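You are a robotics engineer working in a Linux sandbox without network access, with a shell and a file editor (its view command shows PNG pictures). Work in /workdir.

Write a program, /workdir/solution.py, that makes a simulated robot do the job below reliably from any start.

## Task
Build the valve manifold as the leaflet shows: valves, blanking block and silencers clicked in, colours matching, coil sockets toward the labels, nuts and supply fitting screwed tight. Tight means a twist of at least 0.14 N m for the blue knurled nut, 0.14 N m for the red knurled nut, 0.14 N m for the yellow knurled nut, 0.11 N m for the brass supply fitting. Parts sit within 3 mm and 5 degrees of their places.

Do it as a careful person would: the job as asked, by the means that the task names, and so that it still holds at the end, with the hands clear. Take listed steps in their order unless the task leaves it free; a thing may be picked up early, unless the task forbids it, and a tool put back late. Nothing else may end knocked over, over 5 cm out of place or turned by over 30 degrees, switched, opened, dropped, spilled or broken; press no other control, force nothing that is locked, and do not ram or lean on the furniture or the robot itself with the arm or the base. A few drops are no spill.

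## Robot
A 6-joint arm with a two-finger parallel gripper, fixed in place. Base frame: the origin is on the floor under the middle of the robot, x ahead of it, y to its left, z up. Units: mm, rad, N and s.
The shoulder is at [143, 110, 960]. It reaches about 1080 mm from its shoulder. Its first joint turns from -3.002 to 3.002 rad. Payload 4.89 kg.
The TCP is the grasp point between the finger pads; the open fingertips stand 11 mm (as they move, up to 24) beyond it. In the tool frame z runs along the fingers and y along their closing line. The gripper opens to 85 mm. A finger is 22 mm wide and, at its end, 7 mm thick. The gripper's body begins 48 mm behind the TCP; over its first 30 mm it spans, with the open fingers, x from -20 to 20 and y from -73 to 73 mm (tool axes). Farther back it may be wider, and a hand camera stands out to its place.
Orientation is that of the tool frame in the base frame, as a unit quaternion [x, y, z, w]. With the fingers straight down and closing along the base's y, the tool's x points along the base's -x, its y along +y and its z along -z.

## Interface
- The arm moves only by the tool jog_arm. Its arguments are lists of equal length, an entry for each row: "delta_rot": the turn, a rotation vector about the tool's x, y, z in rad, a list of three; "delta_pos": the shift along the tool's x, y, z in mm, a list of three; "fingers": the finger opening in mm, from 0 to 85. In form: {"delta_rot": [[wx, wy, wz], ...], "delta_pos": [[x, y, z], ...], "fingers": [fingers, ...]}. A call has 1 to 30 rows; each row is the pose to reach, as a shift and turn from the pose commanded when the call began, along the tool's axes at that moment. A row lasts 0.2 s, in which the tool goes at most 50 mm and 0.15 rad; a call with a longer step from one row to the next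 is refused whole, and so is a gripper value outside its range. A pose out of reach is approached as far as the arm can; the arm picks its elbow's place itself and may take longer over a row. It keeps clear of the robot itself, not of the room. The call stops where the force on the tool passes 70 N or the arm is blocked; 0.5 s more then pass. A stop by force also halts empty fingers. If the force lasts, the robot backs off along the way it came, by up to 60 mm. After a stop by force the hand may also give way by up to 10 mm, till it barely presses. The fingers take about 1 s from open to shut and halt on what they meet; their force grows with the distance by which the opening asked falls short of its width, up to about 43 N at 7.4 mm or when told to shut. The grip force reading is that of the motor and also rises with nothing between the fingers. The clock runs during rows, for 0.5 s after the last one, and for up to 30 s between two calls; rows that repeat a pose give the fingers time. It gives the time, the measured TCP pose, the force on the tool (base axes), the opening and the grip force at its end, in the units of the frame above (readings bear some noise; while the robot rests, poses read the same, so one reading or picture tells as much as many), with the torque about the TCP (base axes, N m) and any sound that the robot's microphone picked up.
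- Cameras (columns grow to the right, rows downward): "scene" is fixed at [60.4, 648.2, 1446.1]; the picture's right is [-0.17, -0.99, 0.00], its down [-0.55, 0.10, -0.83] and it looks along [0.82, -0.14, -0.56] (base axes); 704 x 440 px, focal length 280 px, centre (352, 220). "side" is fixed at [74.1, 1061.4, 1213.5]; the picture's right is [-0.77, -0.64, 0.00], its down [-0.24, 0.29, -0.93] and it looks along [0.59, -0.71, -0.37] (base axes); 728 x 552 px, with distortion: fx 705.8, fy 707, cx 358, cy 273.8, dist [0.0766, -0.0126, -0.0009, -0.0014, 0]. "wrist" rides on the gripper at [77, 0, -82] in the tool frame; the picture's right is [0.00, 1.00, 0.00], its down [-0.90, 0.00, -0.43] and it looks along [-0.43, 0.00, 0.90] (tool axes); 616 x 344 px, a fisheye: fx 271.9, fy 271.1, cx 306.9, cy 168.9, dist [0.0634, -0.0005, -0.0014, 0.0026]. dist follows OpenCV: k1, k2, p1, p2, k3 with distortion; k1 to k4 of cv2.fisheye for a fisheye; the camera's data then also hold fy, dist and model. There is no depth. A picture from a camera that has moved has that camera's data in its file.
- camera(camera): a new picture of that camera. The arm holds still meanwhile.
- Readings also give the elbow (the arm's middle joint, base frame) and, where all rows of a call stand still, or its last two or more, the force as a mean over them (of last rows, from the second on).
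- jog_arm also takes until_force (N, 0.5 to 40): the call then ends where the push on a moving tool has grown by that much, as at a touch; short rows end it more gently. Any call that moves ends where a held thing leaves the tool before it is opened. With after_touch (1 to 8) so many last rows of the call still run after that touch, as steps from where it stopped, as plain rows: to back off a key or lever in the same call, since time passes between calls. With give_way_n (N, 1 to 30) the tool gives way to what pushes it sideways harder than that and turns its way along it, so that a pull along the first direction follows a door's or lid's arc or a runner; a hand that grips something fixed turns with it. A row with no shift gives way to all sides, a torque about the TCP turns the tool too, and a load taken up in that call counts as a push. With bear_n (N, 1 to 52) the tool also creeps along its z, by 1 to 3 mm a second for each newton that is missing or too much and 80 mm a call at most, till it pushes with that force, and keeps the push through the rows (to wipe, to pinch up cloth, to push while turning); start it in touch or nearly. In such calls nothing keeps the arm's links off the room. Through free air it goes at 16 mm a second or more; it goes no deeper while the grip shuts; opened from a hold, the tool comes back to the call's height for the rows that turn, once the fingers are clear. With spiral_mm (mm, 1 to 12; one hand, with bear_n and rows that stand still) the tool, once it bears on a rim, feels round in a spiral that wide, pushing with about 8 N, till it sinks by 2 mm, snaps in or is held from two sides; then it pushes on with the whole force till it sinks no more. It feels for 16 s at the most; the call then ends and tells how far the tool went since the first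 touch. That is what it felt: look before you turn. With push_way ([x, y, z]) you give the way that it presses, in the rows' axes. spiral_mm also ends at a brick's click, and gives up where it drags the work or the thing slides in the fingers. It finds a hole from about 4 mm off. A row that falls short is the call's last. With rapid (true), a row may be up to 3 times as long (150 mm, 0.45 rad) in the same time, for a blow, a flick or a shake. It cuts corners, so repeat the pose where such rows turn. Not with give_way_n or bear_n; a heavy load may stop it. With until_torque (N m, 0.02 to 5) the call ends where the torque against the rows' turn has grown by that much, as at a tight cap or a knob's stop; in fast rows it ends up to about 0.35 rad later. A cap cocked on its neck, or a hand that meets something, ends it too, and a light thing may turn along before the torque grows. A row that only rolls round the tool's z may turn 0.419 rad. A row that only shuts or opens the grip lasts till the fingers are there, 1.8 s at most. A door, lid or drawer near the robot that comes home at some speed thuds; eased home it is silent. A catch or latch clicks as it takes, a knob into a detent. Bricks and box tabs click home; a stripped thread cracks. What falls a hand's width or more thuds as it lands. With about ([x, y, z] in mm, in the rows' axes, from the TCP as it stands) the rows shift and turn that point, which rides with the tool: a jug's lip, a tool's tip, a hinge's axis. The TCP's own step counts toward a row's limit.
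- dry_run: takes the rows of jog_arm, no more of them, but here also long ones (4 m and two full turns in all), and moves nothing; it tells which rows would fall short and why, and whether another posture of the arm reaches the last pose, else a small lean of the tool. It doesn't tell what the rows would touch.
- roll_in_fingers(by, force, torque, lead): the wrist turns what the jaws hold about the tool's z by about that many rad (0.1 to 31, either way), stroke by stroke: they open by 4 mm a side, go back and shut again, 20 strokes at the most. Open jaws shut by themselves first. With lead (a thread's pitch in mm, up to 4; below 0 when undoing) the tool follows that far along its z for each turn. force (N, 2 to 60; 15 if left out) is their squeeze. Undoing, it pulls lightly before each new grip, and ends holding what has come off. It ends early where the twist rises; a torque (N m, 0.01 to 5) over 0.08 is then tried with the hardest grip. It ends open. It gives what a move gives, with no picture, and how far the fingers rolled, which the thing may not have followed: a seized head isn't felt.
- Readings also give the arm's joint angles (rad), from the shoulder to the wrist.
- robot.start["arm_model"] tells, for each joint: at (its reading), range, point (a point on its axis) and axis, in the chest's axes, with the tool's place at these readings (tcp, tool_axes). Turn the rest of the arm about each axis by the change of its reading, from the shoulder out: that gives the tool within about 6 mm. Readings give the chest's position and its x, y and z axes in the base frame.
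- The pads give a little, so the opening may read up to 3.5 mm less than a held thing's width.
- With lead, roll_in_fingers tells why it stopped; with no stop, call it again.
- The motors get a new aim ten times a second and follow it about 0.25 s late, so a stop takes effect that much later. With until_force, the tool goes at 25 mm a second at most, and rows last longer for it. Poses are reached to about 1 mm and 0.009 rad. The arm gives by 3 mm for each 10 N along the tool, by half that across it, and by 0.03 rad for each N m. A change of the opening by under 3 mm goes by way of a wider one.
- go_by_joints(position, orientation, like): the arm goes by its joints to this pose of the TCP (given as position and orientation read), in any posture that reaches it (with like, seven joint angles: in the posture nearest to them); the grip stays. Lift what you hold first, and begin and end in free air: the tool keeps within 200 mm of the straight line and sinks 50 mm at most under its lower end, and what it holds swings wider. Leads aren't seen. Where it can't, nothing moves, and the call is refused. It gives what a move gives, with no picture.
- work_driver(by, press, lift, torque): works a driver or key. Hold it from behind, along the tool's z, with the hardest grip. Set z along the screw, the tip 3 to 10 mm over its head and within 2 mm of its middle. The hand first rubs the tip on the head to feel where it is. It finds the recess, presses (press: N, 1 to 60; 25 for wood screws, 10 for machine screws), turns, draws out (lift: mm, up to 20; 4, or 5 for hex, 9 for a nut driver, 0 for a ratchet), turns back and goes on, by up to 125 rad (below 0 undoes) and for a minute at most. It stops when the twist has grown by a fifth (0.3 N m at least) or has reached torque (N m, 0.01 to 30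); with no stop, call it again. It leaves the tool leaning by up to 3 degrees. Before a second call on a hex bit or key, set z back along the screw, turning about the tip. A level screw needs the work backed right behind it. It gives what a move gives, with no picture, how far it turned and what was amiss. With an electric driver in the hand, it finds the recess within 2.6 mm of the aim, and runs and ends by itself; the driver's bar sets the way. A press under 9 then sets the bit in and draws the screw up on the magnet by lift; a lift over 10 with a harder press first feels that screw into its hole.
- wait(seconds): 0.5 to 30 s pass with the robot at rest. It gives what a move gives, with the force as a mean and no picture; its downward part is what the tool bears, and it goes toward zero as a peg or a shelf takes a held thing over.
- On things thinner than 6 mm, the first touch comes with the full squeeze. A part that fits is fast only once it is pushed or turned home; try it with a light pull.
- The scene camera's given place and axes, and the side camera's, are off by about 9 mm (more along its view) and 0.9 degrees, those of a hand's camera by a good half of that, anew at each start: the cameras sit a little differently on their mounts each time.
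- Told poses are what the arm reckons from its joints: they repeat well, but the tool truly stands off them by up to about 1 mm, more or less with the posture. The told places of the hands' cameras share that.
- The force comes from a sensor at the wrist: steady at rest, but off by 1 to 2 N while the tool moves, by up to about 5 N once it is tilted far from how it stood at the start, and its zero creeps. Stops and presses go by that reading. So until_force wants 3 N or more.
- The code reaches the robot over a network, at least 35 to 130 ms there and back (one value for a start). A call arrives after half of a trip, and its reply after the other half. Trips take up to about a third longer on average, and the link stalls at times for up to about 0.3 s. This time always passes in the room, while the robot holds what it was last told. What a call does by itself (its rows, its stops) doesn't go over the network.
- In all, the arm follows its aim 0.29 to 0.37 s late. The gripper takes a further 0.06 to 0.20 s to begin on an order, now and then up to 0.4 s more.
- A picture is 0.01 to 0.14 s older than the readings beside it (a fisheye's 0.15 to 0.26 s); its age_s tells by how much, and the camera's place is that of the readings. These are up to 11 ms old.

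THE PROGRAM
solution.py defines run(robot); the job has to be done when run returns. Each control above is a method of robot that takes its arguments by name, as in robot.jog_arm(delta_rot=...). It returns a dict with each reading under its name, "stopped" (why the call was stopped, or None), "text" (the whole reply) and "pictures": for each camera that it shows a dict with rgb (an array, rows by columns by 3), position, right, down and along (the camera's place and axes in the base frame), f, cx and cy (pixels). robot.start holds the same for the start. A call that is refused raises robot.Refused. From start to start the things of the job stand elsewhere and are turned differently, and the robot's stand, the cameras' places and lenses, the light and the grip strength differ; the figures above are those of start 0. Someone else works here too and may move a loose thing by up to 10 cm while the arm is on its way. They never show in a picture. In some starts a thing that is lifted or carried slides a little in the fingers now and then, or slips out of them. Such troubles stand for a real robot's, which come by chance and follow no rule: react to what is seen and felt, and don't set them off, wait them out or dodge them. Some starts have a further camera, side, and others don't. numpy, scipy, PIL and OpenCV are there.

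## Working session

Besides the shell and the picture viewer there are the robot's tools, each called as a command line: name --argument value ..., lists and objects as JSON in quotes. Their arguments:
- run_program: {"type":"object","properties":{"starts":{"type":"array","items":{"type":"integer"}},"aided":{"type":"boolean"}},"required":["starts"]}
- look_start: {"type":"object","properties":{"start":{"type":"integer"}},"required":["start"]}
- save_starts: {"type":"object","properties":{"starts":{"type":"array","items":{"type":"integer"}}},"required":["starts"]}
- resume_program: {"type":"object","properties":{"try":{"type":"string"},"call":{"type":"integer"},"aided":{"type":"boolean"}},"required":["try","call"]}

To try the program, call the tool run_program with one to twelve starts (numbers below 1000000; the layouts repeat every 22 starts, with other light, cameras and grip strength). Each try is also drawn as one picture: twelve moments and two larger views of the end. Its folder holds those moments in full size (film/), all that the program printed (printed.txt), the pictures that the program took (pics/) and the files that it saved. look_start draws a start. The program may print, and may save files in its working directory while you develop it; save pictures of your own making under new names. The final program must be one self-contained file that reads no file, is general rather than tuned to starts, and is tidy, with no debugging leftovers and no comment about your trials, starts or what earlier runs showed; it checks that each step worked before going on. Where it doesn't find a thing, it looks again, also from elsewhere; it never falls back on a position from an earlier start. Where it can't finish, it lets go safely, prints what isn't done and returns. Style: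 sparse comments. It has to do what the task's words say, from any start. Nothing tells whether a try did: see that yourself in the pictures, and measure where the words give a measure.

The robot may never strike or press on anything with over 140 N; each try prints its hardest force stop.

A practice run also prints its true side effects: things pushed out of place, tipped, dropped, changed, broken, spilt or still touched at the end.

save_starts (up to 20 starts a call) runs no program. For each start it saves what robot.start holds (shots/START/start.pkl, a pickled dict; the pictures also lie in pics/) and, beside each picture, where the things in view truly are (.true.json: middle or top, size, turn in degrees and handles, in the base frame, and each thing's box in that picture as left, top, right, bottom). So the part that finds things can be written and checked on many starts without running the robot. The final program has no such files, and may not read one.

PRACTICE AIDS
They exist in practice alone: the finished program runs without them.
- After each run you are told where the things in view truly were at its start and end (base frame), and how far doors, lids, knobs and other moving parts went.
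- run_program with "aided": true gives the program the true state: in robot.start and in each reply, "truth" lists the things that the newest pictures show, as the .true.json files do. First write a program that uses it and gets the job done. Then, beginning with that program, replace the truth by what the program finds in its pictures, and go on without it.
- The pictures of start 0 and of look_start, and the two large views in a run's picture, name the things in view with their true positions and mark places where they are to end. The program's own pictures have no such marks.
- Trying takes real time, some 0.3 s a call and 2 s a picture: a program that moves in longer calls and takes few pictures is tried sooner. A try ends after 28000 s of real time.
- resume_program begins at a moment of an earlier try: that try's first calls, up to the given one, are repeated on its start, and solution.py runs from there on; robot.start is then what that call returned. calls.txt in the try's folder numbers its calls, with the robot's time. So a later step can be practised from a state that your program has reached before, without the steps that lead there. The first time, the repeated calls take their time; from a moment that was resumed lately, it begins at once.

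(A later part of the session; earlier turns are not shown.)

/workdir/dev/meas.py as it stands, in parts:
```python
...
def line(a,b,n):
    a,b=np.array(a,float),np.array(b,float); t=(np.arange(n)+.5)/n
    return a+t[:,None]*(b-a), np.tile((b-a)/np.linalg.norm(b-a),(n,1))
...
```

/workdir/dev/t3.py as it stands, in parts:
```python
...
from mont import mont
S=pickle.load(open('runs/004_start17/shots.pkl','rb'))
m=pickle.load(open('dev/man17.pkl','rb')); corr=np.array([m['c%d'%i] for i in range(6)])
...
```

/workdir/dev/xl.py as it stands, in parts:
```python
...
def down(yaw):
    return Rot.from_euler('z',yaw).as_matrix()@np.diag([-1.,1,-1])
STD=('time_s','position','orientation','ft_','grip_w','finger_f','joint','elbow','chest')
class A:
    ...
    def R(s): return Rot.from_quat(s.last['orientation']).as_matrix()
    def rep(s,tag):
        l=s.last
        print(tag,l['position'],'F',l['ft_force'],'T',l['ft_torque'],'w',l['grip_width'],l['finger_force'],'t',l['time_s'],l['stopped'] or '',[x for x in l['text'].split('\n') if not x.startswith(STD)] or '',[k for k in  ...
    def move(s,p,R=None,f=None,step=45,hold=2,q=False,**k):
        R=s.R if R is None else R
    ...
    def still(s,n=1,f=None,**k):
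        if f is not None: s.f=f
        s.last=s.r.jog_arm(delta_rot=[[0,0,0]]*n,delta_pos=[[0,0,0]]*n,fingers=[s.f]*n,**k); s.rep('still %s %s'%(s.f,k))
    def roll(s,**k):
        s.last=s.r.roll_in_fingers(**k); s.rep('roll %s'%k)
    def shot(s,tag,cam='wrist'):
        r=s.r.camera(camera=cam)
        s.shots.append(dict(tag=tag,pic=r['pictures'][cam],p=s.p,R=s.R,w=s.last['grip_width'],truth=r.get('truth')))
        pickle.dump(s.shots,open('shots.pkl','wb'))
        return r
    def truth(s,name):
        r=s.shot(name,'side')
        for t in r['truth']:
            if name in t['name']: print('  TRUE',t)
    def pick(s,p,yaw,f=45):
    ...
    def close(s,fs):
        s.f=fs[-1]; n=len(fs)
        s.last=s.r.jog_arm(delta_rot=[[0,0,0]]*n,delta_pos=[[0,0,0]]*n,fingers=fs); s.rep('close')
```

resume_program --try "runs/007_start17" --call 10 --aided true

```text
start 17: the program ran to its end; ended at 38 s after 21 calls; force stops 7, the hardest at 104 N; side effects: none; picture: runs/008_start17/film.png
truly, at the start (base frame, mm): black solenoid coil middle [620.0, -211.0, 754.0], turned -86.0 degrees; black solenoid coil middle [444.0, 164.0, 754.0], turned 79.0 degrees; black solenoid coil middle [650.0, 1.0, 758.0], turned 35.0 degrees; blue air valve middle [511.0, 329.0, 772.0], turned -76.0 degrees; blue knurled nut middle [482.0, 246.0, 746.0], turned 86.0 degrees; red air valve middle [451.0, 494.0, 772.0], turned -75.0 degrees; red knurled nut middle [433.0, -2.0, 746.0], turned -84.0 degrees; yellow air valve middle [442.0, 393.0, 772.0], turned -102.0 degrees; yellow knurled nut middle [447.0, -95.0, 746.0], turned 70.0 degrees; grey blanking block middle [610.0, 549.0, 753.0], turned 111.0 degrees; bronze silencer middle [848.0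, -181.0, 761.0], turned -85.0 degrees; bronze silencer middle [451.0, 84.0, 761.0], turned -154.0 degrees; brass supply fitting middle [771.0, 50.0, 754.0], turned -134.0 degrees; white fitting block middle [505.0, -5.0, 749.0], turned -90.0 degrees; leaflet middle [840.0, 350.0, 873.0], turned -86.0 degrees; cream coil tray middle [640.0, -55.0, 745.0], turned -90.0 degrees
truly, at the end (base frame, mm): black solenoid coil middle [620.0, -211.0, 754.0], turned -86.0 degrees; black solenoid coil middle [444.0, 164.0, 754.0], turned 79.0 degrees; black solenoid coil middle [650.0, 1.0, 758.0], turned 35.0 degrees; blue air valve middle [511.0, 329.0, 772.0], turned -76.0 degrees; blue knurled nut middle [482.0, 246.0, 746.0], turned 86.0 degrees; red air valve middle [451.0, 494.0, 772.0], turned -75.0 degrees; red knurled nut middle [433.0, -2.0, 746.0], turned -84.0 degrees; yellow air valve middle [442.0, 393.0, 772.0], turned -102.0 degrees; yellow knurled nut middle [447.0, -95.0, 746.0], turned 70.0 degrees; grey blanking block middle [610.0, 549.0, 753.0], turned 111.0 degrees; bronze silencer middle [848.0, -181.0, 761.0], turned -85.0 degrees; bronze silencer middle [451.0, 84.0, 761.0], turned -154.0 degrees; brass supply fitting middle [771.0, 50.0, 754.0], turned -134.0 degrees; white fitting block middle [505.0, -5.0, 749.0], turned -90.0 degrees; cream coil tray middle [640.0, -55.0, 745.0], turned -90.0 degrees; leaflet middle [840.0, 350.0, 873.0], turned -86.0 degrees
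; the commanded pose is now the measured one'] ['stops so far']
move err [ -29.7 -255.9    3. ] [ 0.007  0.006 -0.001] [615.3, 103.1, 798.0] F [-4.4, -6.6, 0.9] T [0.12, 0.2, 0.24] w 37.2 31.8 t 26.5 stopped in row 3: the force on the tool changed by as much as was asked; the commanded pose now lies on the row's line, as far along as the tool got ['stops so far: 7, the hardest at 104 N', "stopped in row 3: the force on the tool changed by as much as was asked; the commanded pose now lies on the row's line, as far along as the tool got"] ['stops so far']
  TRUE {'name': 'brass supply fitting', 'centre': [771.0, 50.0, 754.0], 'size': [22.0, 22.0, 29.0], 'yaw': -134.0, 'tilt': 0, 'foot_top_z': [740.0, 769.0]}
still 0 {'bear_n': 8, 'spiral_mm': 3} [608.8, 90.5, 799.9] F [-11.0, -9.1, 14.9] T [-0.28, 0.13, 0.14] w 8.0 32.6 t 31.4  ['mean force: [-2.8, -5.56, 9.09]', 'the tool went since the first touch: [-6.4, -12.5, 2.0]', 'stops so far: 7, the hardest at 104 N'] ['mean force', 'the tool went since the first touch', 'stops so far']
  TRUE {'name': 'brass supply fitting', 'centre': [771.0, 50.0, 754.0], 'size': [22.0, 22.0, 29.0], 'yaw': -134.0, 'tilt': 0, 'foot_top_z': [740.0, 769.0]}
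roll {'by': 6.28, 'force': 15, 'lead': 1.0} [606.4, 88.0, 801.5] F [-1.4, -0.6, -0.1] T [0.02, -0.07, 0.06] w 0.0 24.9 t 33.7 the grip shut on nothing ['mean force: [-3.19, -5.8, 3.99]', 'stops so far: 7, the hardest at 104 N', 'fingers rolled: 0.0', 'strokes: 0', 'stopped: the grip shut on nothing'] ['mean force', 'stops so far', 'fingers rolled', 'strokes']
  TRUE {'name': 'brass supply fitting', 'centre': [771.0, 50.0, 754.0], 'size': [22.0, 22.0, 29.0], 'yaw': -134.0, 'tilt': 0, 'foot_top_z': [740.0, 769.0]}
roll {'by': 25, 'force': 15, 'lead': 1.0, 'torque': 0.2} [606.3, 88.1, 801.5] F [-0.9, -0.5, -0.6] T [0.05, -0.05, 0.05] w 0.0 24.9 t 36.1 the jaws are shut, and hold nothing ['mean force: [-0.86, -0.37, -0.52]', 'stops so far: 7, the hardest at 104 N', 'fingers rolled: 0.0', 'strokes: 0', 'stopped: the jaws are shut, and hold nothing'] ['mean force', 'stops so far', 'fingers rolled', 'strokes']
  TRUE {'name': 'brass supply fitting', 'centre': [771.0, 50.0, 754.0], 'size': [22.0, 22.0, 29.0], 'yaw': -134.0, 'tilt': 0, 'foot_top_z': [740.0, 769.0]}
move err [ 0.  -0.1 -0.4] [0. 0. 0.] [606.3, 88.0, 861.1] F [-1.2, 0.0, -0.3] T [0.0, -0.12, 0.05] w 0.0 24.5 t 37.9  ['mean force: [-1.25, 0.09, -0.03]', 'stops so far: 7, the hardest at 104 N'] ['mean force', 'stops so far']
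```

```bash
cd /workdir; tail -3 runs/007_start17/calls.txt
```

```text
36 44.2 s camera
37 45.6 s jog_arm
38 45.7 s camera
```

resume_program --try "runs/007_start17" --call 38 --aided true

```text
start 17: the program ran to its end; ended at 170 s after 21 calls; force stops 0; side effects: none; picture: runs/009_start17/film.png
truly, at the start (base frame, mm): black solenoid coil middle [620.0, -211.0, 754.0], turned -86.0 degrees; black solenoid coil middle [444.0, 164.0, 754.0], turned 79.0 degrees; black solenoid coil middle [650.0, 1.0, 758.0], turned 35.0 degrees; blue air valve middle [511.0, 329.0, 772.0], turned -76.0 degrees; blue knurled nut middle [482.0, 246.0, 746.0], turned 86.0 degrees; red air valve middle [451.0, 494.0, 772.0], turned -75.0 degrees; red knurled nut middle [433.0, -2.0, 746.0], turned -84.0 degrees; yellow air valve middle [442.0, 393.0, 772.0], turned -102.0 degrees; yellow knurled nut middle [447.0, -95.0, 746.0], turned 70.0 degrees; grey blanking block middle [610.0, 549.0, 753.0], turned 111.0 degrees; bronze silencer middle [848.0, -181.0, 761.0], turned -85.0 degrees; bronze silencer middle [451.0, 84.0, 761.0], turned -154.0 degrees; brass supply fitting middle [771.0, 50.0, 754.0], turned -134.0 degrees; white fitting block middle [505.0, -5.0, 749.0], turned -90.0 degrees; leaflet middle [840.0, 350.0, 873.0], turned -86.0 degrees; cream coil tray middle [640.0, -55.0, 745.0], turned -90.0 degrees
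truly, at the end (base frame, mm): black solenoid coil middle [620.0, -211.0, 754.0], turned -86.0 degrees; black solenoid coil middle [444.0, 164.0, 754.0], turned 79.0 degrees; black solenoid coil middle [650.0, 1.0, 758.0], turned 35.0 degrees; blue air valve middle [511.0, 329.0, 772.0], turned -76.0 degrees; blue knurled nut middle [482.0, 246.0, 746.0], turned 86.0 degrees; red air valve middle [451.0, 494.0, 772.0], turned -75.0 degrees; red knurled nut middle [433.0, -2.0, 746.0], turned -84.0 degrees; yellow air valve middle [442.0, 393.0, 772.0], turned -102.0 degrees; yellow knurled nut middle [447.0, -95.0, 746.0], turned 70.0 degrees; grey blanking block middle [610.0, 549.0, 753.0], turned 111.0 degrees; bronze silencer middle [848.0, -181.0, 761.0], turned -85.0 degrees; bronze silencer middle [451.0, 84.0, 761.0], turned -154.0 degrees; brass supply fitting middle [645.0, 359.0, 783.0], turned -174.0 degrees; leaflet middle [840.0, 350.0, 873.0], turned -86.0 degrees; black valve tray middle [603.0, 516.0, 745.0], turned -90.0 degrees; white fitting block middle [505.0, -5.0, 749.0], turned -90.0 degrees
 w 21.3 30.9 t 63.0  ['mean force: [0.19, 0.56, -0.46]'] ['mean force']
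move err [-0.5  0.1  0. ] [ 0.    -0.002 -0.002] [644.5, 359.1, 815.0] F [0.1, 0.3, -0.7] T [-0.05, 0.0, 0.0] w 21.3 31.1 t 64.5  ['mean force: [0.17, 0.48, -0.65]'] ['mean force']
move err [ 0.5  0.1 13.9] [ 0.002 -0.002  0.   ] [645.5, 359.1, 808.9] F [0.1, 0.0, 0.1] T [-0.01, -0.05, 0.0] w 21.3 31.1 t 66.2 stopped in row 6: the force on the tool changed by as much as was asked; the commanded pose now lies on the row's line, as far along as the tool got ["stopped in row 6: the force on the tool changed by as much as was asked; the commanded pose now lies on the row's line, as far along as the tool got"] 
  TRUE {'name': 'brass supply fitting', 'centre': [645.0, 359.0, 788.0], 'size': [22.0, 22.0, 29.0], 'yaw': 135.0, 'tilt': 0, 'foot_top_z': [773.0, 802.0]}
still 0 {'bear_n': 8, 'spiral_mm': 3} [645.7, 359.2, 808.6] F [0.0, -0.7, 0.6] T [-0.02, -0.08, -0.01] w 21.3 31.0 t 73.0 stopped in row 3: it sank and bears again, or is held from two sides; the commanded pose is now the measured one ['mean force: [-0.07, -0.57, 7.29]', 'the tool went since the first touch: [0.2, 0.1, -0.3]', 'stopped in row 3: it sank and bears again, or is held from two sides; the commanded pose is now the measured one'] ['mean force', 'the tool went since the first touch']
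  TRUE {'name': 'brass supply fitting', 'centre': [645.0, 359.0, 788.0], 'size': [22.0, 22.0, 29.0], 'yaw': 135.0, 'tilt': 0, 'foot_top_z': [773.0, 802.0]}
roll {'by': 6.28, 'force': 15, 'lead': 1.0} [645.6, 360.6, 807.5] F [0.0, 0.2, -0.4] T [-0.01, -0.01, 0.01] w 32.3 0.0 t 102.2  ['mean force: [-0.28, 0.05, -0.47]', 'fingers rolled: 6.283', 'strokes: 4'] ['mean force', 'fingers rolled', 'strokes']
  TRUE {'name': 'brass supply fitting', 'centre': [645.0, 359.0, 786.0], 'size': [22.0, 22.0, 29.0], 'yaw': 135.0, 'tilt': 0, 'foot_top_z': [772.0, 801.0]}
roll {'by': 25, 'force': 15, 'lead': 1.0, 'torque': 0.2} [645.3, 359.4, 804.9] F [-0.2, 0.1, 0.3] T [-0.02, -0.02, -0.01] w 32.3 0.0 t 167.8  ['mean force: [-0.22, 0.26, 0.45]', 'fingers rolled: 17.977', 'strokes: 7'] ['mean force', 'fingers rolled', 'strokes']
  TRUE {'name': 'brass supply fitting', 'centre': [645.0, 359.0, 783.0], 'size': [22.0, 22.0, 29.0], 'yaw': -174.0, 'tilt': 0, 'foot_top_z': [768.0, 797.0]}
move err [-0.3 -0.3  0.5] [-0.001 -0.003  0.   ] [645.0, 359.1, 865.4] F [0.5, 0.1, 0.0] T [-0.01, 0.06, -0.02] w 0.0 25.8 t 169.6  ['mean force: [0.07, 0.1, 0.1]'] ['mean force']
```

```bash
cd /workdir; tail -4 runs/009_start17/calls.txt; cat >> dev/xl.py <<'E'
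    def where(s,name,near=None):
        r=s.shot(name,'side'); T=[t for t in r['truth'] if name in t['name']]
        if near is not None: T.sort(key=lambda t:np.hypot(*(np.array(t['centre'][:2])-near)))
        return T[0]
    def pick2(s,name,z,off=0,near=None,yaw=None,f=45):
        t=s.where(name,near); y=np.radians(t['yaw']+90) if yaw is None else yaw
        p=np.array(t['centre'][:2])+off*np.array([np.cos(y),np.sin(y)])
        s.move([s.p[0],s.p[1],900],q=True); s.move([p[0],p[1],900],down(y),f=f,q=True); s.move([*p,z+45],down(y),q=True); s.shot('hover')
        t=s.where(name,p); p=np.array(t['centre'][:2])+off*np.array([np.cos(y),np.sin(y)])
        s.move([*p,z+45],down(y),q=True); s.move([*p,z],down(y),q=True); s.close([40,35,30,25,20,15,10,0]); s.move([p[0],p[1],900],q=True)
E
cat dev/xl.py > solution.py; cat >> solution.py <<'E'
def run(robot):
    a=A(robot); a.f=32
    a.roll(by=25,force=15,lead=1.3,torque=0.2)
    print(a.last['text'])
    a.truth('supply')
    a.move(a.p+[0,0,60],f=40)
    a.pick2('blue air',772)
    a.move([645,235+72,900],down(0),q=True)
    a.move([645,235+72,825],down(0)); a.shot('valve held'); a.truth('blue air')
    a.move([645,235+72,800],step=2,hold=0,until_force=4); a.truth('blue air')
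    a.move([645,235+72,790],step=1,hold=0,until_force=12); a.truth('blue air')
    a.move([645,235+72,790],step=1,hold=0,until_force=30); a.truth('blue air')
    a.move(a.p+[0,0,5],step=1,hold=0,until_force=5)
    a.still(f=34); a.move(a.p+[0,0,70],q=True); a.shot('v on'); a.truth('blue air')
E
```

```text
56 167.8 s roll_in_fingers
57 168.0 s camera
58 169.6 s jog_arm
59 169.7 s camera
```

resume_program --try "runs/009_start17" --call 57 --aided true

```text
start 17: the program ran to its end; ended at 225 s after 28 calls; force stops 0; side effects: none; picture: runs/010_start17/film.png
truly, at the start (base frame, mm): black solenoid coil middle [620.0, -211.0, 754.0], turned -86.0 degrees; black solenoid coil middle [444.0, 164.0, 754.0], turned 79.0 degrees; black solenoid coil middle [650.0, 1.0, 758.0], turned 35.0 degrees; blue air valve middle [511.0, 329.0, 772.0], turned -76.0 degrees; blue knurled nut middle [482.0, 246.0, 746.0], turned 86.0 degrees; red air valve middle [451.0, 494.0, 772.0], turned -75.0 degrees; red knurled nut middle [433.0, -2.0, 746.0], turned -84.0 degrees; yellow air valve middle [442.0, 393.0, 772.0], turned -102.0 degrees; yellow knurled nut middle [447.0, -95.0, 746.0], turned 70.0 degrees; grey blanking block middle [610.0, 549.0, 753.0], turned 111.0 degrees; bronze silencer middle [848.0, -181.0, 761.0], turned -85.0 degrees; bronze silencer middle [451.0, 84.0, 761.0], turned -154.0 degrees; brass supply fitting middle [771.0, 50.0, 754.0], turned -134.0 degrees; white fitting block middle [505.0, -5.0, 749.0], turned -90.0 degrees; leaflet middle [840.0, 350.0, 873.0], turned -86.0 degrees; cream coil tray middle [640.0, -55.0, 745.0], turned -90.0 degrees
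truly, at the end (base frame, mm): black solenoid coil middle [620.0, -211.0, 754.0], turned -86.0 degrees; black solenoid coil middle [444.0, 164.0, 754.0], turned 79.0 degrees; black solenoid coil middle [650.0, 1.0, 758.0], turned 35.0 degrees; blue air valve middle [645.0, 307.0, 808.0], turned -90.0 degrees; blue knurled nut middle [482.0, 246.0, 746.0], turned 86.0 degrees; red air valve middle [451.0, 494.0, 772.0], turned -75.0 degrees; red knurled nut middle [433.0, -2.0, 746.0], turned -84.0 degrees; yellow air valve middle [442.0, 393.0, 772.0], turned -102.0 degrees; yellow knurled nut middle [447.0, -95.0, 746.0], turned 70.0 degrees; grey blanking block middle [610.0, 549.0, 753.0], turned 111.0 degrees; bronze silencer middle [848.0, -181.0, 761.0], turned -85.0 degrees; bronze silencer middle [451.0, 84.0, 761.0], turned -154.0 degrees; brass supply fitting middle [645.0, 359.0, 783.0], turned 135.0 degrees; leaflet middle [840.0, 350.0, 873.0], turned -86.0 degrees; black valve tray middle [603.0, 516.0, 745.0], turned -90.0 degrees; white fitting block middle [505.0, -5.0, 749.0], turned -90.0 degrees
793.0, 857.0]}
move err [-0.6  0.1  7.9] [-0.     0.002 -0.   ] [644.4, 307.1, 807.9] F [-0.3, 1.7, -1.5] T [-0.01, 0.02, 0.0] w 23.9 30.8 t 213.1 stopped in row 12: the force on the tool changed by as much as was asked; the commanded pose now lies on the row's line, as far along as the tool got ['heard: snap', "stopped in row 12: the force on the tool changed by as much as was asked; the commanded pose now lies on the row's line, as far along as the tool got"] ['heard']
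  TRUE {'name': 'blue air valve', 'centre': [645.0, 307.0, 808.0], 'size': [24.0, 64.0, 64.0], 'yaw': -90.0, 'tilt': 0, 'foot_top_z': [776.0, 840.0]}
move err [-0.6  0.1 17.9] [0. 0. 0.] [644.4, 307.1, 807.9] F [-0.9, 0.9, 0.3] T [-0.04, 0.02, 0.0] w 23.9 30.8 t 215.3 stopped in row 7: the force on the tool changed by as much as was asked; the commanded pose now lies on the row's line, as far along as the tool got ["stopped in row 7: the force on the tool changed by as much as was asked; the commanded pose now lies on the row's line, as far along as the tool got"] 
  TRUE {'name': 'blue air valve', 'centre': [645.0, 307.0, 808.0], 'size': [24.0, 64.0, 64.0], 'yaw': -90.0, 'tilt': 0, 'foot_top_z': [776.0, 840.0]}
move err [-0.5  0.1 16.8] [ 0.    -0.004  0.   ] [644.5, 307.1, 806.8] F [-3.4, 0.8, 0.7] T [-0.02, -0.08, 0.01] w 23.9 31.2 t 219.3 stopped in row 16: the force on the tool changed by as much as was asked; the commanded pose now lies on the row's line, as far along as the tool got ["stopped in row 16: the force on the tool changed by as much as was asked; the commanded pose now lies on the row's line, as far along as the tool got"] 
  TRUE {'name': 'blue air valve', 'centre': [645.0, 307.0, 808.0], 'size': [24.0, 64.0, 64.0], 'yaw': -90.0, 'tilt': 0, 'foot_top_z': [776.0, 840.0]}
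move err [ 0.  0. -5.] [0. 0. 0.] [644.5, 307.1, 806.8] F [-1.3, 0.1, -0.5] T [0.04, 0.0, 0.02] w 23.9 30.7 t 221.2 stopped in row 6: the force on the tool changed by as much as was asked; the commanded pose now lies on the row's line, as far along as the tool got ["stopped in row 6: the force on the tool changed by as much as was asked; the commanded pose now lies on the row's line, as far along as the tool got"] 
still 34 {} [644.5, 307.1, 806.8] F [0.1, -0.3, -0.1] T [0.06, 0.03, 0.0] w 34.6 0.1 t 222.6  ['mean force: [0.15, -0.3, -0.07]'] ['mean force']
  TRUE {'name': 'blue air valve', 'centre': [645.0, 307.0, 808.0], 'size': [24.0, 64.0, 64.0], 'yaw': -90.0, 'tilt': 0, 'foot_top_z': [776.0, 840.0]}
```

```bash
cd /workdir; cat $(ls -d runs/* | tail -1)/printed.txt | head -24 | cut -c1-420; tail -1 $(ls -d runs/* | tail -1)/calls.txt
```

```text
roll {'by': 25, 'force': 15, 'lead': 1.3, 'torque': 0.2} [645.2, 359.3, 805.1] F [-0.1, 0.3, 0.1] T [-0.03, -0.02, -0.02] w 32.3 0.1 t 191.2 the twist at the wrist rose to the torque asked for ['mean force: [-0.21, 0.33, -0.07]', 'fingers rolled: 0.663', 'strokes: 2', 'stopped: the twist at the wrist rose to the torque asked for'] ['mean force', 'fingers rolled', 'strokes']
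time_s: 191.2
position: [645.2, 359.3, 805.1]
orientation: [-0.492, 0.87, -0.002, -0.003]
ft_force: [-0.1, 0.3, 0.1]
mean force: [-0.21, 0.33, -0.07]
ft_torque: [-0.03, -0.02, -0.02]
grip_width: 32.3
finger_force: 0.1
joint angles: [0.356, 0.681, 0.0, 1.559, 2.234, 1.576, -0.674]
elbow: [308.0, 99.9, 1289.9]
chest position: [0.0, 0.0, 960.0]
chest axes: [[1.0, 0.0, 0.0], [0.0, 1.0, 0.0], [0.0, 0.0, 1.0]]
fingers rolled: 0.663
strokes: 2
stopped: the twist at the wrist rose to the torque asked for
  TRUE {'name': 'brass supply fitting', 'centre': [645.0, 359.0, 783.0], 'size': [22.0, 22.0, 29.0], 'yaw': 135.0, 'tilt': 0, 'foot_top_z': [768.0, 797.0]}
move err [ 0.4  0.2 -0.5] [0. 0. 0.] [645.6, 359.5, 864.6] F [0.1, 0.4, -0.4] T [-0.06, 0.01, -0.03] w 40.3 0.1 t 192.9  ['mean force: [-0.18, 0.29, -0.15]'] ['mean force']
close [510.3, 329.1, 771.7] F [0.3, -0.3, -0.2] T [0.06, 0.04, 0.0] w 23.9 31.4 t 204.4  ['mean force: [-0.15, -0.29, 0.17]'] ['mean force']
move err [-0.3  0.7 -0.4] [-0.004  0.002  0.002] [644.7, 307.7, 824.6] F [0.2, 0.8, -1.3] T [-0.12, 0.03, -0.01] w 23.9 30.7 t 209.8  ['mean force: [0.39, 0.25, -1.68]'] ['mean force']
  TRUE {'name': 'blue air valve', 'centre': [645.0, 307.0, 825.0], 'size': [24.0, 64.0, 64.0], 'yaw': -90.0, 'tilt': 0, 'foot_top_z': [793.0, 857.0]}
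move err [-0.6  0.1  7.9] [-0.     0.002 -0.   ] [644.4, 307.1, 807.9] F [-0.3, 1.7, -1.5] T [-0.01, 0.02, 0.0] w 23.9 30.8 t 213.1 stopped in row 12: the force on the tool changed by as much as was asked; the commanded pose now lies on the row's line, as far along as the tool got ['heard: snap', "stopped in row 12: the force on the tool changed by as much as was asked; the commanded pose now lies on the row's line, 
  TRUE {'name': 'blue air valve', 'centre': [645.0, 307.0, 808.0], 'size': [24.0, 64.0, 64.0], 'yaw': -90.0, 'tilt': 0, 'foot_top_z': [776.0, 840.0]}
move err [-0.6  0.1 17.9] [0. 0. 0.] [644.4, 307.1, 807.9] F [-0.9, 0.9, 0.3] T [-0.04, 0.02, 0.0] w 23.9 30.8 t 215.3 stopped in row 7: the force on the tool changed by as much as was asked; the commanded pose now lies on the row's line, as far along as the tool got ["stopped in row 7: the force on the tool changed by as much as was asked; the commanded pose now lies on the row's line, as far along as the tool got"]
85 224.5 s camera
```

```bash
cd /workdir; python3 - <<'E'
s=open('dev/xl.py').read()
s=s.replace("l['stopped'] or '',[x for x in l['text'].split('\\n') if not x.startswith(STD)] or '',[k for k in l if not k.startswith(STD+('text','stopped','truth','pictures'))] or '')","[x[:60] for x in l['text'].split('\\n') if not x.startswith(STD)] or '')")
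s=s.replace("print('  TRUE',t)","print('  TRUE',t['centre'],t['yaw'],t['tilt'],t['foot_top_z'])")
open('dev/xl.py','w').write(s)
E
cat dev/xl.py > solution.py; cat >> solution.py <<'E'
def run(robot):
    a=A(robot); a.f=34
    a.pick2('blanking',772,yaw=np.radians(111+90-360))
    a.move([645,235-72,900],down(0),q=True)
    a.move([645,235-72,820],down(0),q=True); a.shot('blank held'); a.truth('blanking')
    a.move([645,235-72,795],step=1,hold=0,until_force=3); a.truth('blanking')
    a.move([645,235-72,790],step=1,hold=0,until_force=12)
    a.move(a.p+[0,0,5],step=1,hold=0,until_force=5)
    a.still(f=34); a.move(a.p+[0,0,70],q=True)
    a.pick2('silencer',785,yaw=0,near=[451,84])
    a.move([665,235-122,900],down(0),q=True)
    a.move([665,235-122,828],down(0),q=True); a.shot('sil held'); a.truth('silencer')
    a.move([665,235-122,800],step=1,hold=0,until_force=3); a.truth('silencer')
    a.move([665,235-122,800],step=1,hold=0,until_force=12); a.truth('silencer')
    a.move(a.p+[0,0,5],step=1,hold=0,until_force=5)
    a.still(f=34); a.move(a.p+[0,0,70],q=True)
    a.pick2('coil',772,off=5,near=[650,1])
    a.move([657,235+72,900],down(0),q=True)
    a.move([657,235+72,876],down(0),q=True); a.shot('coil held'); a.truth('coil')
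    a.move([657,235+72,820],step=2,hold=0,until_force=4); a.truth('coil')
    a.move([657,235+72,820],step=1,hold=0,until_force=10)
    a.move(a.p+[0,0,2],step=1,hold=0,until_force=5)
    a.still(f=34); a.move(a.p+[0,0,70],q=True); a.truth('coil')
    a.pick2('blue knurled',767,yaw=0)
    a.move([657,235+72,900],down(0),q=True)
    a.move([657,235+72,875],down(0),q=True); a.shot('nut held'); a.truth('blue knurled')
    a.move([657,235+72,850],step=1,hold=0,until_force=3); a.truth('blue knurled')
    a.shot('nut on')
    for i in range(3):
        a.roll(by=31,force=15,lead=1.25,torque=0.2); a.truth('blue knurled')
        if a.last['stopped']: break
    a.shot('nut done')
E
```

```text
(no output)
```

resume_program --try "runs/010_start17" --call 85 --aided true

```text
start 17: the program ran to its end; ended at 504 s after 86 calls; force stops 0; side effects: none; picture: runs/011_start17/film.png
truly, at the start (base frame, mm): black solenoid coil middle [620.0, -211.0, 754.0], turned -86.0 degrees; black solenoid coil middle [444.0, 164.0, 754.0], turned 79.0 degrees; black solenoid coil middle [650.0, 1.0, 758.0], turned 35.0 degrees; blue air valve middle [511.0, 329.0, 772.0], turned -76.0 degrees; blue knurled nut middle [482.0, 246.0, 746.0], turned 86.0 degrees; red air valve middle [451.0, 494.0, 772.0], turned -75.0 degrees; red knurled nut middle [433.0, -2.0, 746.0], turned -84.0 degrees; yellow air valve middle [442.0, 393.0, 772.0], turned -102.0 degrees; yellow knurled nut middle [447.0, -95.0, 746.0], turned 70.0 degrees; grey blanking block middle [610.0, 549.0, 753.0], turned 111.0 degrees; bronze silencer middle [848.0, -181.0, 761.0], turned -85.0 degrees; bronze silencer middle [451.0, 84.0, 761.0], turned -154.0 degrees; brass supply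 fitting middle [771.0, 50.0, 754.0], turned -134.0 degrees; white fitting block middle [505.0, -5.0, 749.0], turned -90.0 degrees; leaflet middle [840.0, 350.0, 873.0], turned -86.0 degrees; cream coil tray middle [640.0, -55.0, 745.0], turned -90.0 degrees
truly, at the end (base frame, mm): black solenoid coil middle [620.0, -211.0, 754.0], turned -86.0 degrees; black solenoid coil middle [444.0, 164.0, 754.0], turned 79.0 degrees; black solenoid coil middle [652.0, 307.0, 816.0], turned -90.0 degrees; blue air valve middle [645.0, 307.0, 808.0], turned -90.0 degrees; blue knurled nut middle [657.0, 307.0, 836.0], turned 72.0 degrees; red air valve middle [451.0, 494.0, 772.0], turned -75.0 degrees; red knurled nut middle [433.0, -2.0, 746.0], turned -84.0 degrees; yellow air valve middle [442.0, 393.0, 772.0], turned -102.0 degrees; yellow knurled nut middle [447.0, -95.0, 746.0], turned 70.0 degrees; grey blanking block middle [610.0, 549.0, 753.0], turned 111.0 degrees; bronze silencer middle [848.0, -181.0, 761.0], turned -85.0 degrees; bronze silencer middle [665.0, 113.0, 785.0], turned -154.0 degrees; brass supply fitting middle [645.0, 359.0, 783.0], turned 135.0 degrees; leaflet middle [840.0, 350.0, 873.0], turned -86.0 degrees; black valve tray middle [603.0, 516.0, 745.0], turned -90.0 degrees; white fitting block middle [505.0, -5.0, 749.0], turned -90.0 degrees
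.01] w 23.9 31.3 t 300.1 ['mean force: [-0.6, 0.21, -0.45]']
  TRUE [620.0, -211.0, 754.0] -86.0 0 [740.0, 768.0]
  TRUE [444.0, 164.0, 754.0] 79.0 0 [740.0, 768.0]
  TRUE [652.0, 307.0, 862.0] -90.0 1 [847.0, 876.0]
move err [ 0.   0.2 10.9] [0. 0. 0.] [657.0, 307.2, 830.9] F [-0.3, 0.0, 0.4] T [-0.05, -0.02, 0.0] w 23.9 31.3 t 313.7 ['stopped in row 25: the force on the tool changed by as much ']
  TRUE [620.0, -211.0, 754.0] -86.0 0 [740.0, 768.0]
  TRUE [444.0, 164.0, 754.0] 79.0 0 [740.0, 768.0]
  TRUE [652.0, 307.0, 816.0] -90.0 1 [802.0, 831.0]
move err [ 0.1  0.3 10.9] [ 0.     0.002 -0.   ] [657.1, 307.3, 830.9] F [-0.9, 0.3, 0.8] T [-0.01, -0.12, -0.02] w 23.9 31.0 t 315.8 ['stopped in row 7: the force on the tool changed by as much a']
move err [-0.4 -0.3 -0.5] [-0.    -0.002  0.   ] [656.7, 307.0, 832.4] F [-0.9, 1.4, -1.1] T [-0.12, -0.13, -0.02] w 23.9 31.2 t 317.2 
still 34 {} [656.7, 307.0, 832.4] F [-0.6, 0.6, -0.3] T [-0.08, -0.08, -0.03] w 33.8 0.0 t 319.1 ['mean force: [-0.6, 0.9, -0.62]']
  TRUE [620.0, -211.0, 754.0] -86.0 0 [740.0, 768.0]
  TRUE [444.0, 164.0, 754.0] 79.0 0 [740.0, 768.0]
  TRUE [652.0, 307.0, 816.0] -90.0 0 [802.0, 830.0]
close [482.2, 246.3, 767.6] F [-1.0, 0.5, 0.2] T [-0.05, -0.14, -0.01] w 22.0 30.8 t 332.3 ['mean force: [-0.87, 0.56, 0.45]']
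  TRUE [657.0, 307.0, 853.0] 86.0 0 [847.0, 860.0]
move err [ 0.  -0.1 15.4] [0. 0. 0.] [657.0, 306.9, 865.4] F [-0.4, -0.3, -0.3] T [0.0, -0.1, 0.01] w 22.0 30.2 t 340.9 ['heard: pop', 'stopped in row 12: the force on the tool changed by as much ']
  TRUE [657.0, 307.0, 843.0] 85.0 0 [837.0, 849.0]
roll {'by': 31, 'force': 15, 'lead': 1.25, 'torque': 0.2} [656.6, 307.2, 862.5] F [-0.1, 0.2, -0.4] T [-0.01, -0.03, -0.02] w 32.7 0.0 t 405.9 ['mean force: [-0.38, -0.12, -0.19]', 'fingers rolled: 18.151', 'strokes: 7']
  TRUE [657.0, 307.0, 840.0] 126.0 0 [834.0, 846.0]
roll {'by': 31, 'force': 15, 'lead': 1.25, 'torque': 0.2} [656.6, 306.9, 859.8] F [-0.6, -0.2, 0.3] T [0.03, -0.09, -0.01] w 32.7 0.1 t 467.9 ['mean force: [-0.81, -0.18, 0.03]', 'heard: snap', 'fingers rolled: 15.708', 'strokes: 6']
  TRUE [657.0, 307.0, 837.0] -54.0 0 [831.0, 843.0]
roll {'by': 31, 'force': 15, 'lead': 1.25, 'torque': 0.2} [657.0, 307.4, 859.3] F [-1.2, 0.5, 0.1] T [-0.07, -0.17, -0.03] w 33.4 0.1 t 503.6 ['mean force: [-0.9, 0.61, -0.19]', 'fingers rolled: 4.032', 'strokes: 4', 'stopped: the twist at the wrist rose to the torque asked for']
  TRUE [657.0, 307.0, 836.0] 72.0 0 [830.0, 842.0]
```

```bash
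cd /workdir; cat $(ls -d runs/* | tail -1)/printed.txt | head -28 | cut -c1-420; tail -1 $(ls -d runs/* | tail -1)/calls.txt
```

```text
close [616.3, 523.4, 889.2] F [0.0, -0.2, -0.1] T [0.02, -0.01, 0.0] w 0.0 23.2 t 236.7 ['mean force: [-0.32, -0.23, 0.21]']
  TRUE [610.0, 549.0, 753.0] 111.0 0 [744.0, 762.0]
move err [-0.2 -0.1  4.9] [0. 0. 0.] [644.8, 162.9, 799.9] F [-0.4, 0.8, 0.3] T [-0.1, -0.06, 0.01] w 0.0 24.0 t 249.5 ['stopped in row 23: the force on the tool changed by as much ']
  TRUE [610.0, 549.0, 753.0] 111.0 0 [744.0, 762.0]
move err [-0.1 -0.1  9.9] [0. 0. 0.] [644.9, 162.9, 799.9] F [-0.2, 0.3, 0.7] T [-0.03, -0.08, 0.0] w 0.0 24.2 t 251.6 ['stopped in row 7: the force on the tool changed by as much a']
move err [-0.2  0.1 -0.4] [0. 0. 0.] [644.7, 163.0, 804.5] F [-0.3, 0.3, -0.3] T [-0.03, -0.05, -0.01] w 0.0 23.1 t 253.6 
still 34 {} [644.8, 163.0, 804.5] F [-0.7, 0.3, -0.2] T [-0.04, -0.11, -0.02] w 33.8 0.1 t 255.2 ['mean force: [-0.25, 0.33, -0.24]']
close [450.9, 84.3, 785.3] F [0.1, 1.6, 0.7] T [-0.24, -0.01, 0.0] w 14.8 32.1 t 268.7 ['mean force: [-0.03, 1.22, 0.76]']
  TRUE [848.0, -181.0, 761.0] -85.0 0 [740.0, 782.0]
  TRUE [665.0, 113.0, 804.0] -154.0 0 [783.0, 825.0]
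move err [-0.2  0.1  9.5] [ 0.     0.    -0.002] [664.8, 113.1, 809.5] F [-1.9, 1.6, -2.3] T [-0.11, -0.14, 0.0] w 14.8 31.9 t 279.5 ['heard: snap', 'stopped in row 21: the force on the tool changed by as much ']
  TRUE [848.0, -181.0, 761.0] -85.0 0 [740.0, 782.0]
  TRUE [665.0, 113.0, 785.0] -154.0 0 [764.0, 806.0]
move err [-0.3  0.2  9.5] [0. 0. 0.] [664.7, 113.2, 809.5] F [-1.6, 1.0, 0.1] T [-0.09, -0.17, 0.0] w 14.8 31.6 t 282.0 ['stopped in row 9: the force on the tool changed by as much a']
  TRUE [848.0, -181.0, 761.0] -85.0 0 [740.0, 782.0]
  TRUE [665.0, 113.0, 785.0] -154.0 0 [764.0, 806.0]
move err [ 0.1  0.  -5. ] [-0.002 -0.    -0.   ] [664.8, 113.2, 809.5] F [-1.7, 0.6, -0.6] T [-0.09, -0.13, -0.02] w 14.8 32.0 t 283.7 ['stopped in row 4: the force on the tool changed by as much a']
still 34 {} [664.8, 113.2, 809.5] F [-1.1, 0.7, 0.2] T [-0.1, -0.15, -0.01] w 34.6 0.0 t 285.1 ['mean force: [-1.04, 0.53, -0.06]']
close [646.3, 4.6, 772.7] F [-0.7, 0.1, -0.1] T [-0.02, -0.11, -0.01] w 23.9 31.3 t 300.1 ['mean force: [-0.6, 0.21, -0.45]']
  TRUE [620.0, -211.0, 754.0] -86.0 0 [740.0, 768.0]
  TRUE [444.0, 164.0, 754.0] 79.0 0 [740.0, 768.0]
  TRUE [652.0, 307.0, 862.0] -90.0 1 [847.0, 876.0]
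move err [ 0.   0.2 10.9] [0. 0. 0.] [657.0, 307.2, 830.9] F [-0.3, 0.0, 0.4] T [-0.05, -0.02, 0.0] w 23.9 31.3 t 313.7 ['stopped in row 25: the force on the tool changed by as much ']
  TRUE [620.0, -211.0, 754.0] -86.0 0 [740.0, 768.0]
  TRUE [444.0, 164.0, 754.0] 79.0 0 [740.0, 768.0]
  TRUE [652.0, 307.0, 816.0] -90.0 1 [802.0, 831.0]
move err [ 0.1  0.3 10.9] [ 0.     0.002 -0.   ] [657.1, 307.3, 830.9] F [-0.9, 0.3, 0.8] T [-0.01, -0.12, -0.02] w 23.9 31.0 t 315.8 ['stopped in row 7: the force on the tool changed by as much a']
move err [-0.4 -0.3 -0.5] [-0.    -0.002  0.   ] [656.7, 307.0, 832.4] F [-0.9, 1.4, -1.1] T [-0.12, -0.13, -0.02] w 23.9 31.2 t 317.2 
171 503.9 s camera
```

```bash
cd /workdir
cat dev/xl.py > solution.py; cat >> solution.py <<'E'
def run(robot):
    a=A(robot)
    c=robot.start['pictures']['side']; print(c['position'],c['along'])
    d=c['along'].copy(); p=c['position']+d*480; p[2]-=60
    y=np.arctan2(d[1],d[0])
    a.move([p[0],p[1],1045],down(y-np.pi if y>0 else y+np.pi),q=True)
    a.move([p[0],p[1],p[2]+60],down(y),q=True)
    a.move([p[0],p[1],p[2]+60],down(y))
    for f in (85,45,24,0):
        a.still(f=f); a.shot('f','side'); a.shot('f')
    a.move(a.p,down(y-np.pi/2)); a.shot('f','side')
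E
python3 - <<'E'
import pickle
c=pickle.load(open('/workdir/shots/17/start.pkl','rb'))['pictures']['side']; print(c['position'],c['along'],c['position']+480*c['along'])
E
```

```text
[  39.4 -594.1 1191. ] [ 0.5695  0.7399 -0.358 ] [ 312.76  -238.948 1019.16 ]
```

```bash
cd /workdir; sed -i '/y-np.pi if/d' solution.py
```

```text
(no output)
```

run_program --starts '[17]'

```text
start 17: the program ran to its end; ended at 15 s after 16 calls; force stops 0; side effects: none; picture: runs/012_start17/film.png
truly, at the start (base frame, mm): black solenoid coil middle [620.0, -211.0, 754.0], turned -86.0 degrees; black solenoid coil middle [444.0, 164.0, 754.0], turned 79.0 degrees; black solenoid coil middle [650.0, 1.0, 758.0], turned 35.0 degrees; blue air valve middle [511.0, 329.0, 772.0], turned -76.0 degrees; blue knurled nut middle [482.0, 246.0, 746.0], turned 86.0 degrees; red air valve middle [451.0, 494.0, 772.0], turned -75.0 degrees; red knurled nut middle [433.0, -2.0, 746.0], turned -84.0 degrees; yellow air valve middle [442.0, 393.0, 772.0], turned -102.0 degrees; yellow knurled nut middle [447.0, -95.0, 746.0], turned 70.0 degrees; grey blanking block middle [610.0, 549.0, 753.0], turned 111.0 degrees; bronze silencer middle [848.0, -181.0, 761.0], turned -85.0 degrees; bronze silencer middle [451.0, 84.0, 761.0], turned -154.0 degrees; brass supply fitting middle [771.0, 50.0, 754.0], turned -134.0 degrees; white fitting block middle [505.0, -5.0, 749.0], turned -90.0 degrees; leaflet middle [840.0, 350.0, 873.0], turned -86.0 degrees; cream coil tray middle [640.0, -55.0, 745.0], turned -90.0 degrees
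truly, at the end (base frame, mm): black solenoid coil middle [620.0, -211.0, 754.0], turned -86.0 degrees; black solenoid coil middle [444.0, 164.0, 754.0], turned 79.0 degrees; black solenoid coil middle [650.0, 1.0, 758.0], turned 35.0 degrees; blue air valve middle [511.0, 329.0, 772.0], turned -76.0 degrees; blue knurled nut middle [482.0, 246.0, 746.0], turned 86.0 degrees; red air valve middle [451.0, 494.0, 772.0], turned -75.0 degrees; red knurled nut middle [433.0, -2.0, 746.0], turned -84.0 degrees; yellow air valve middle [442.0, 393.0, 772.0], turned -102.0 degrees; yellow knurled nut middle [447.0, -95.0, 746.0], turned 70.0 degrees; grey blanking block middle [610.0, 549.0, 753.0], turned 111.0 degrees; bronze silencer middle [848.0, -181.0, 761.0], turned -85.0 degrees; bronze silencer middle [451.0, 84.0, 761.0], turned -154.0 degrees; brass supply fitting middle [771.0, 50.0, 754.0], turned -134.0 degrees; white fitting block middle [505.0, -5.0, 749.0], turned -90.0 degrees
[  39.4 -594.1 1191. ] [ 0.5695  0.7399 -0.358 ]
move err [0.2 0.1 0.6] [-0.003  0.005  0.001] [313.0, -238.8, 1019.8] F [-0.2, -0.1, 0.2] T [0.01, -0.03, -0.01] w 85.1 0.0 t 5.0 ['mean force: [0.03, -0.14, 0.04]']
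still 85 {} [313.0, -238.8, 1019.8] F [-0.1, 0.0, 0.0] T [0.02, -0.01, -0.01] w 85.1 0.1 t 6.0 ['mean force: [-0.14, 0.03, -0.03]']
still 45 {} [313.0, -238.8, 1019.8] F [-0.4, 0.1, 0.1] T [0.0, -0.06, -0.01] w 45.2 0.1 t 7.8 ['mean force: [-0.15, -0.13, 0.16]']
still 24 {} [313.0, -238.8, 1019.8] F [-0.2, 0.2, 0.1] T [-0.02, -0.05, 0.0] w 24.3 0.1 t 9.6 ['mean force: [-0.17, -0.04, 0.08]']
still 0 {} [313.0, -238.8, 1019.8] F [-0.3, 0.1, 0.2] T [0.0, -0.05, -0.01] w 0.0 23.6 t 11.2 ['mean force: [-0.23, 0.02, 0.01]']
move err [0. 0. 0.] [-0.001 -0.002 -0.004] [313.0, -238.8, 1019.8] F [0.0, 0.1, -0.1] T [-0.01, -0.01, -0.01] w 0.0 23.5 t 15.1 ['mean force: [0.11, 0.28, -0.11]']
```

```bash
cd /workdir; cat > dev/t4.py <<'E'
import pickle,cv2,numpy as np,glob
S=pickle.load(open(sorted(glob.glob('runs/*'))[-1]+'/shots.pkl','rb'))
out=[]
for i,ax in ((0,1),(2,1),(4,1),(8,0)):
    s=S[i]; c=s['pic']; R=np.array([c['right'],c['down'],c['along']])
    a,b=np.meshgrid(np.arange(-120,120,.5),np.arange(-260,50,.5))
    P=s['p']+a[...,None]*s['R'][:,ax]+b[...,None]*s['R'][:,2]
    K=np.array([[c['f'],0,c['cx']],[0,c.get('fy',c['f']),c['cy']],[0,0,1]])
    uv=cv2.projectPoints(((P-c['position'])@R.T).reshape(-1,3),np.zeros(3),np.zeros(3),K,np.array(c.get('dist',np.zeros(5)),float))[0].reshape(*a.shape,2).astype(np.float32)
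    im=cv2.remap(c['rgb'],uv[...,0],uv[...,1],cv2.INTER_CUBIC)[:,:,::-1]
    im=(255*(im/255.)**.55).astype(np.uint8).copy()
    for x in range(-120,120,20): cv2.line(im,((x+120)*2,0),((x+120)*2,620),(0,200,255) if x else (0,0,255),1); cv2.putText(im,str(x),((x+120)*2,612),0,.35,(255,0,0))
    for z in range(-260,50,20): cv2.line(im,(0,(z+260)*2),(480,(z+260)*2),(0,200,255) if z else (0,0,255),1); cv2.putText(im,str(z),(0,(z+260)*2),0,.35,(255,0,0))
    out.append(im)
cv2.imwrite('v/a.png',np.hstack(out))
E
python3 dev/t4.py
```

```text
(no output)
```

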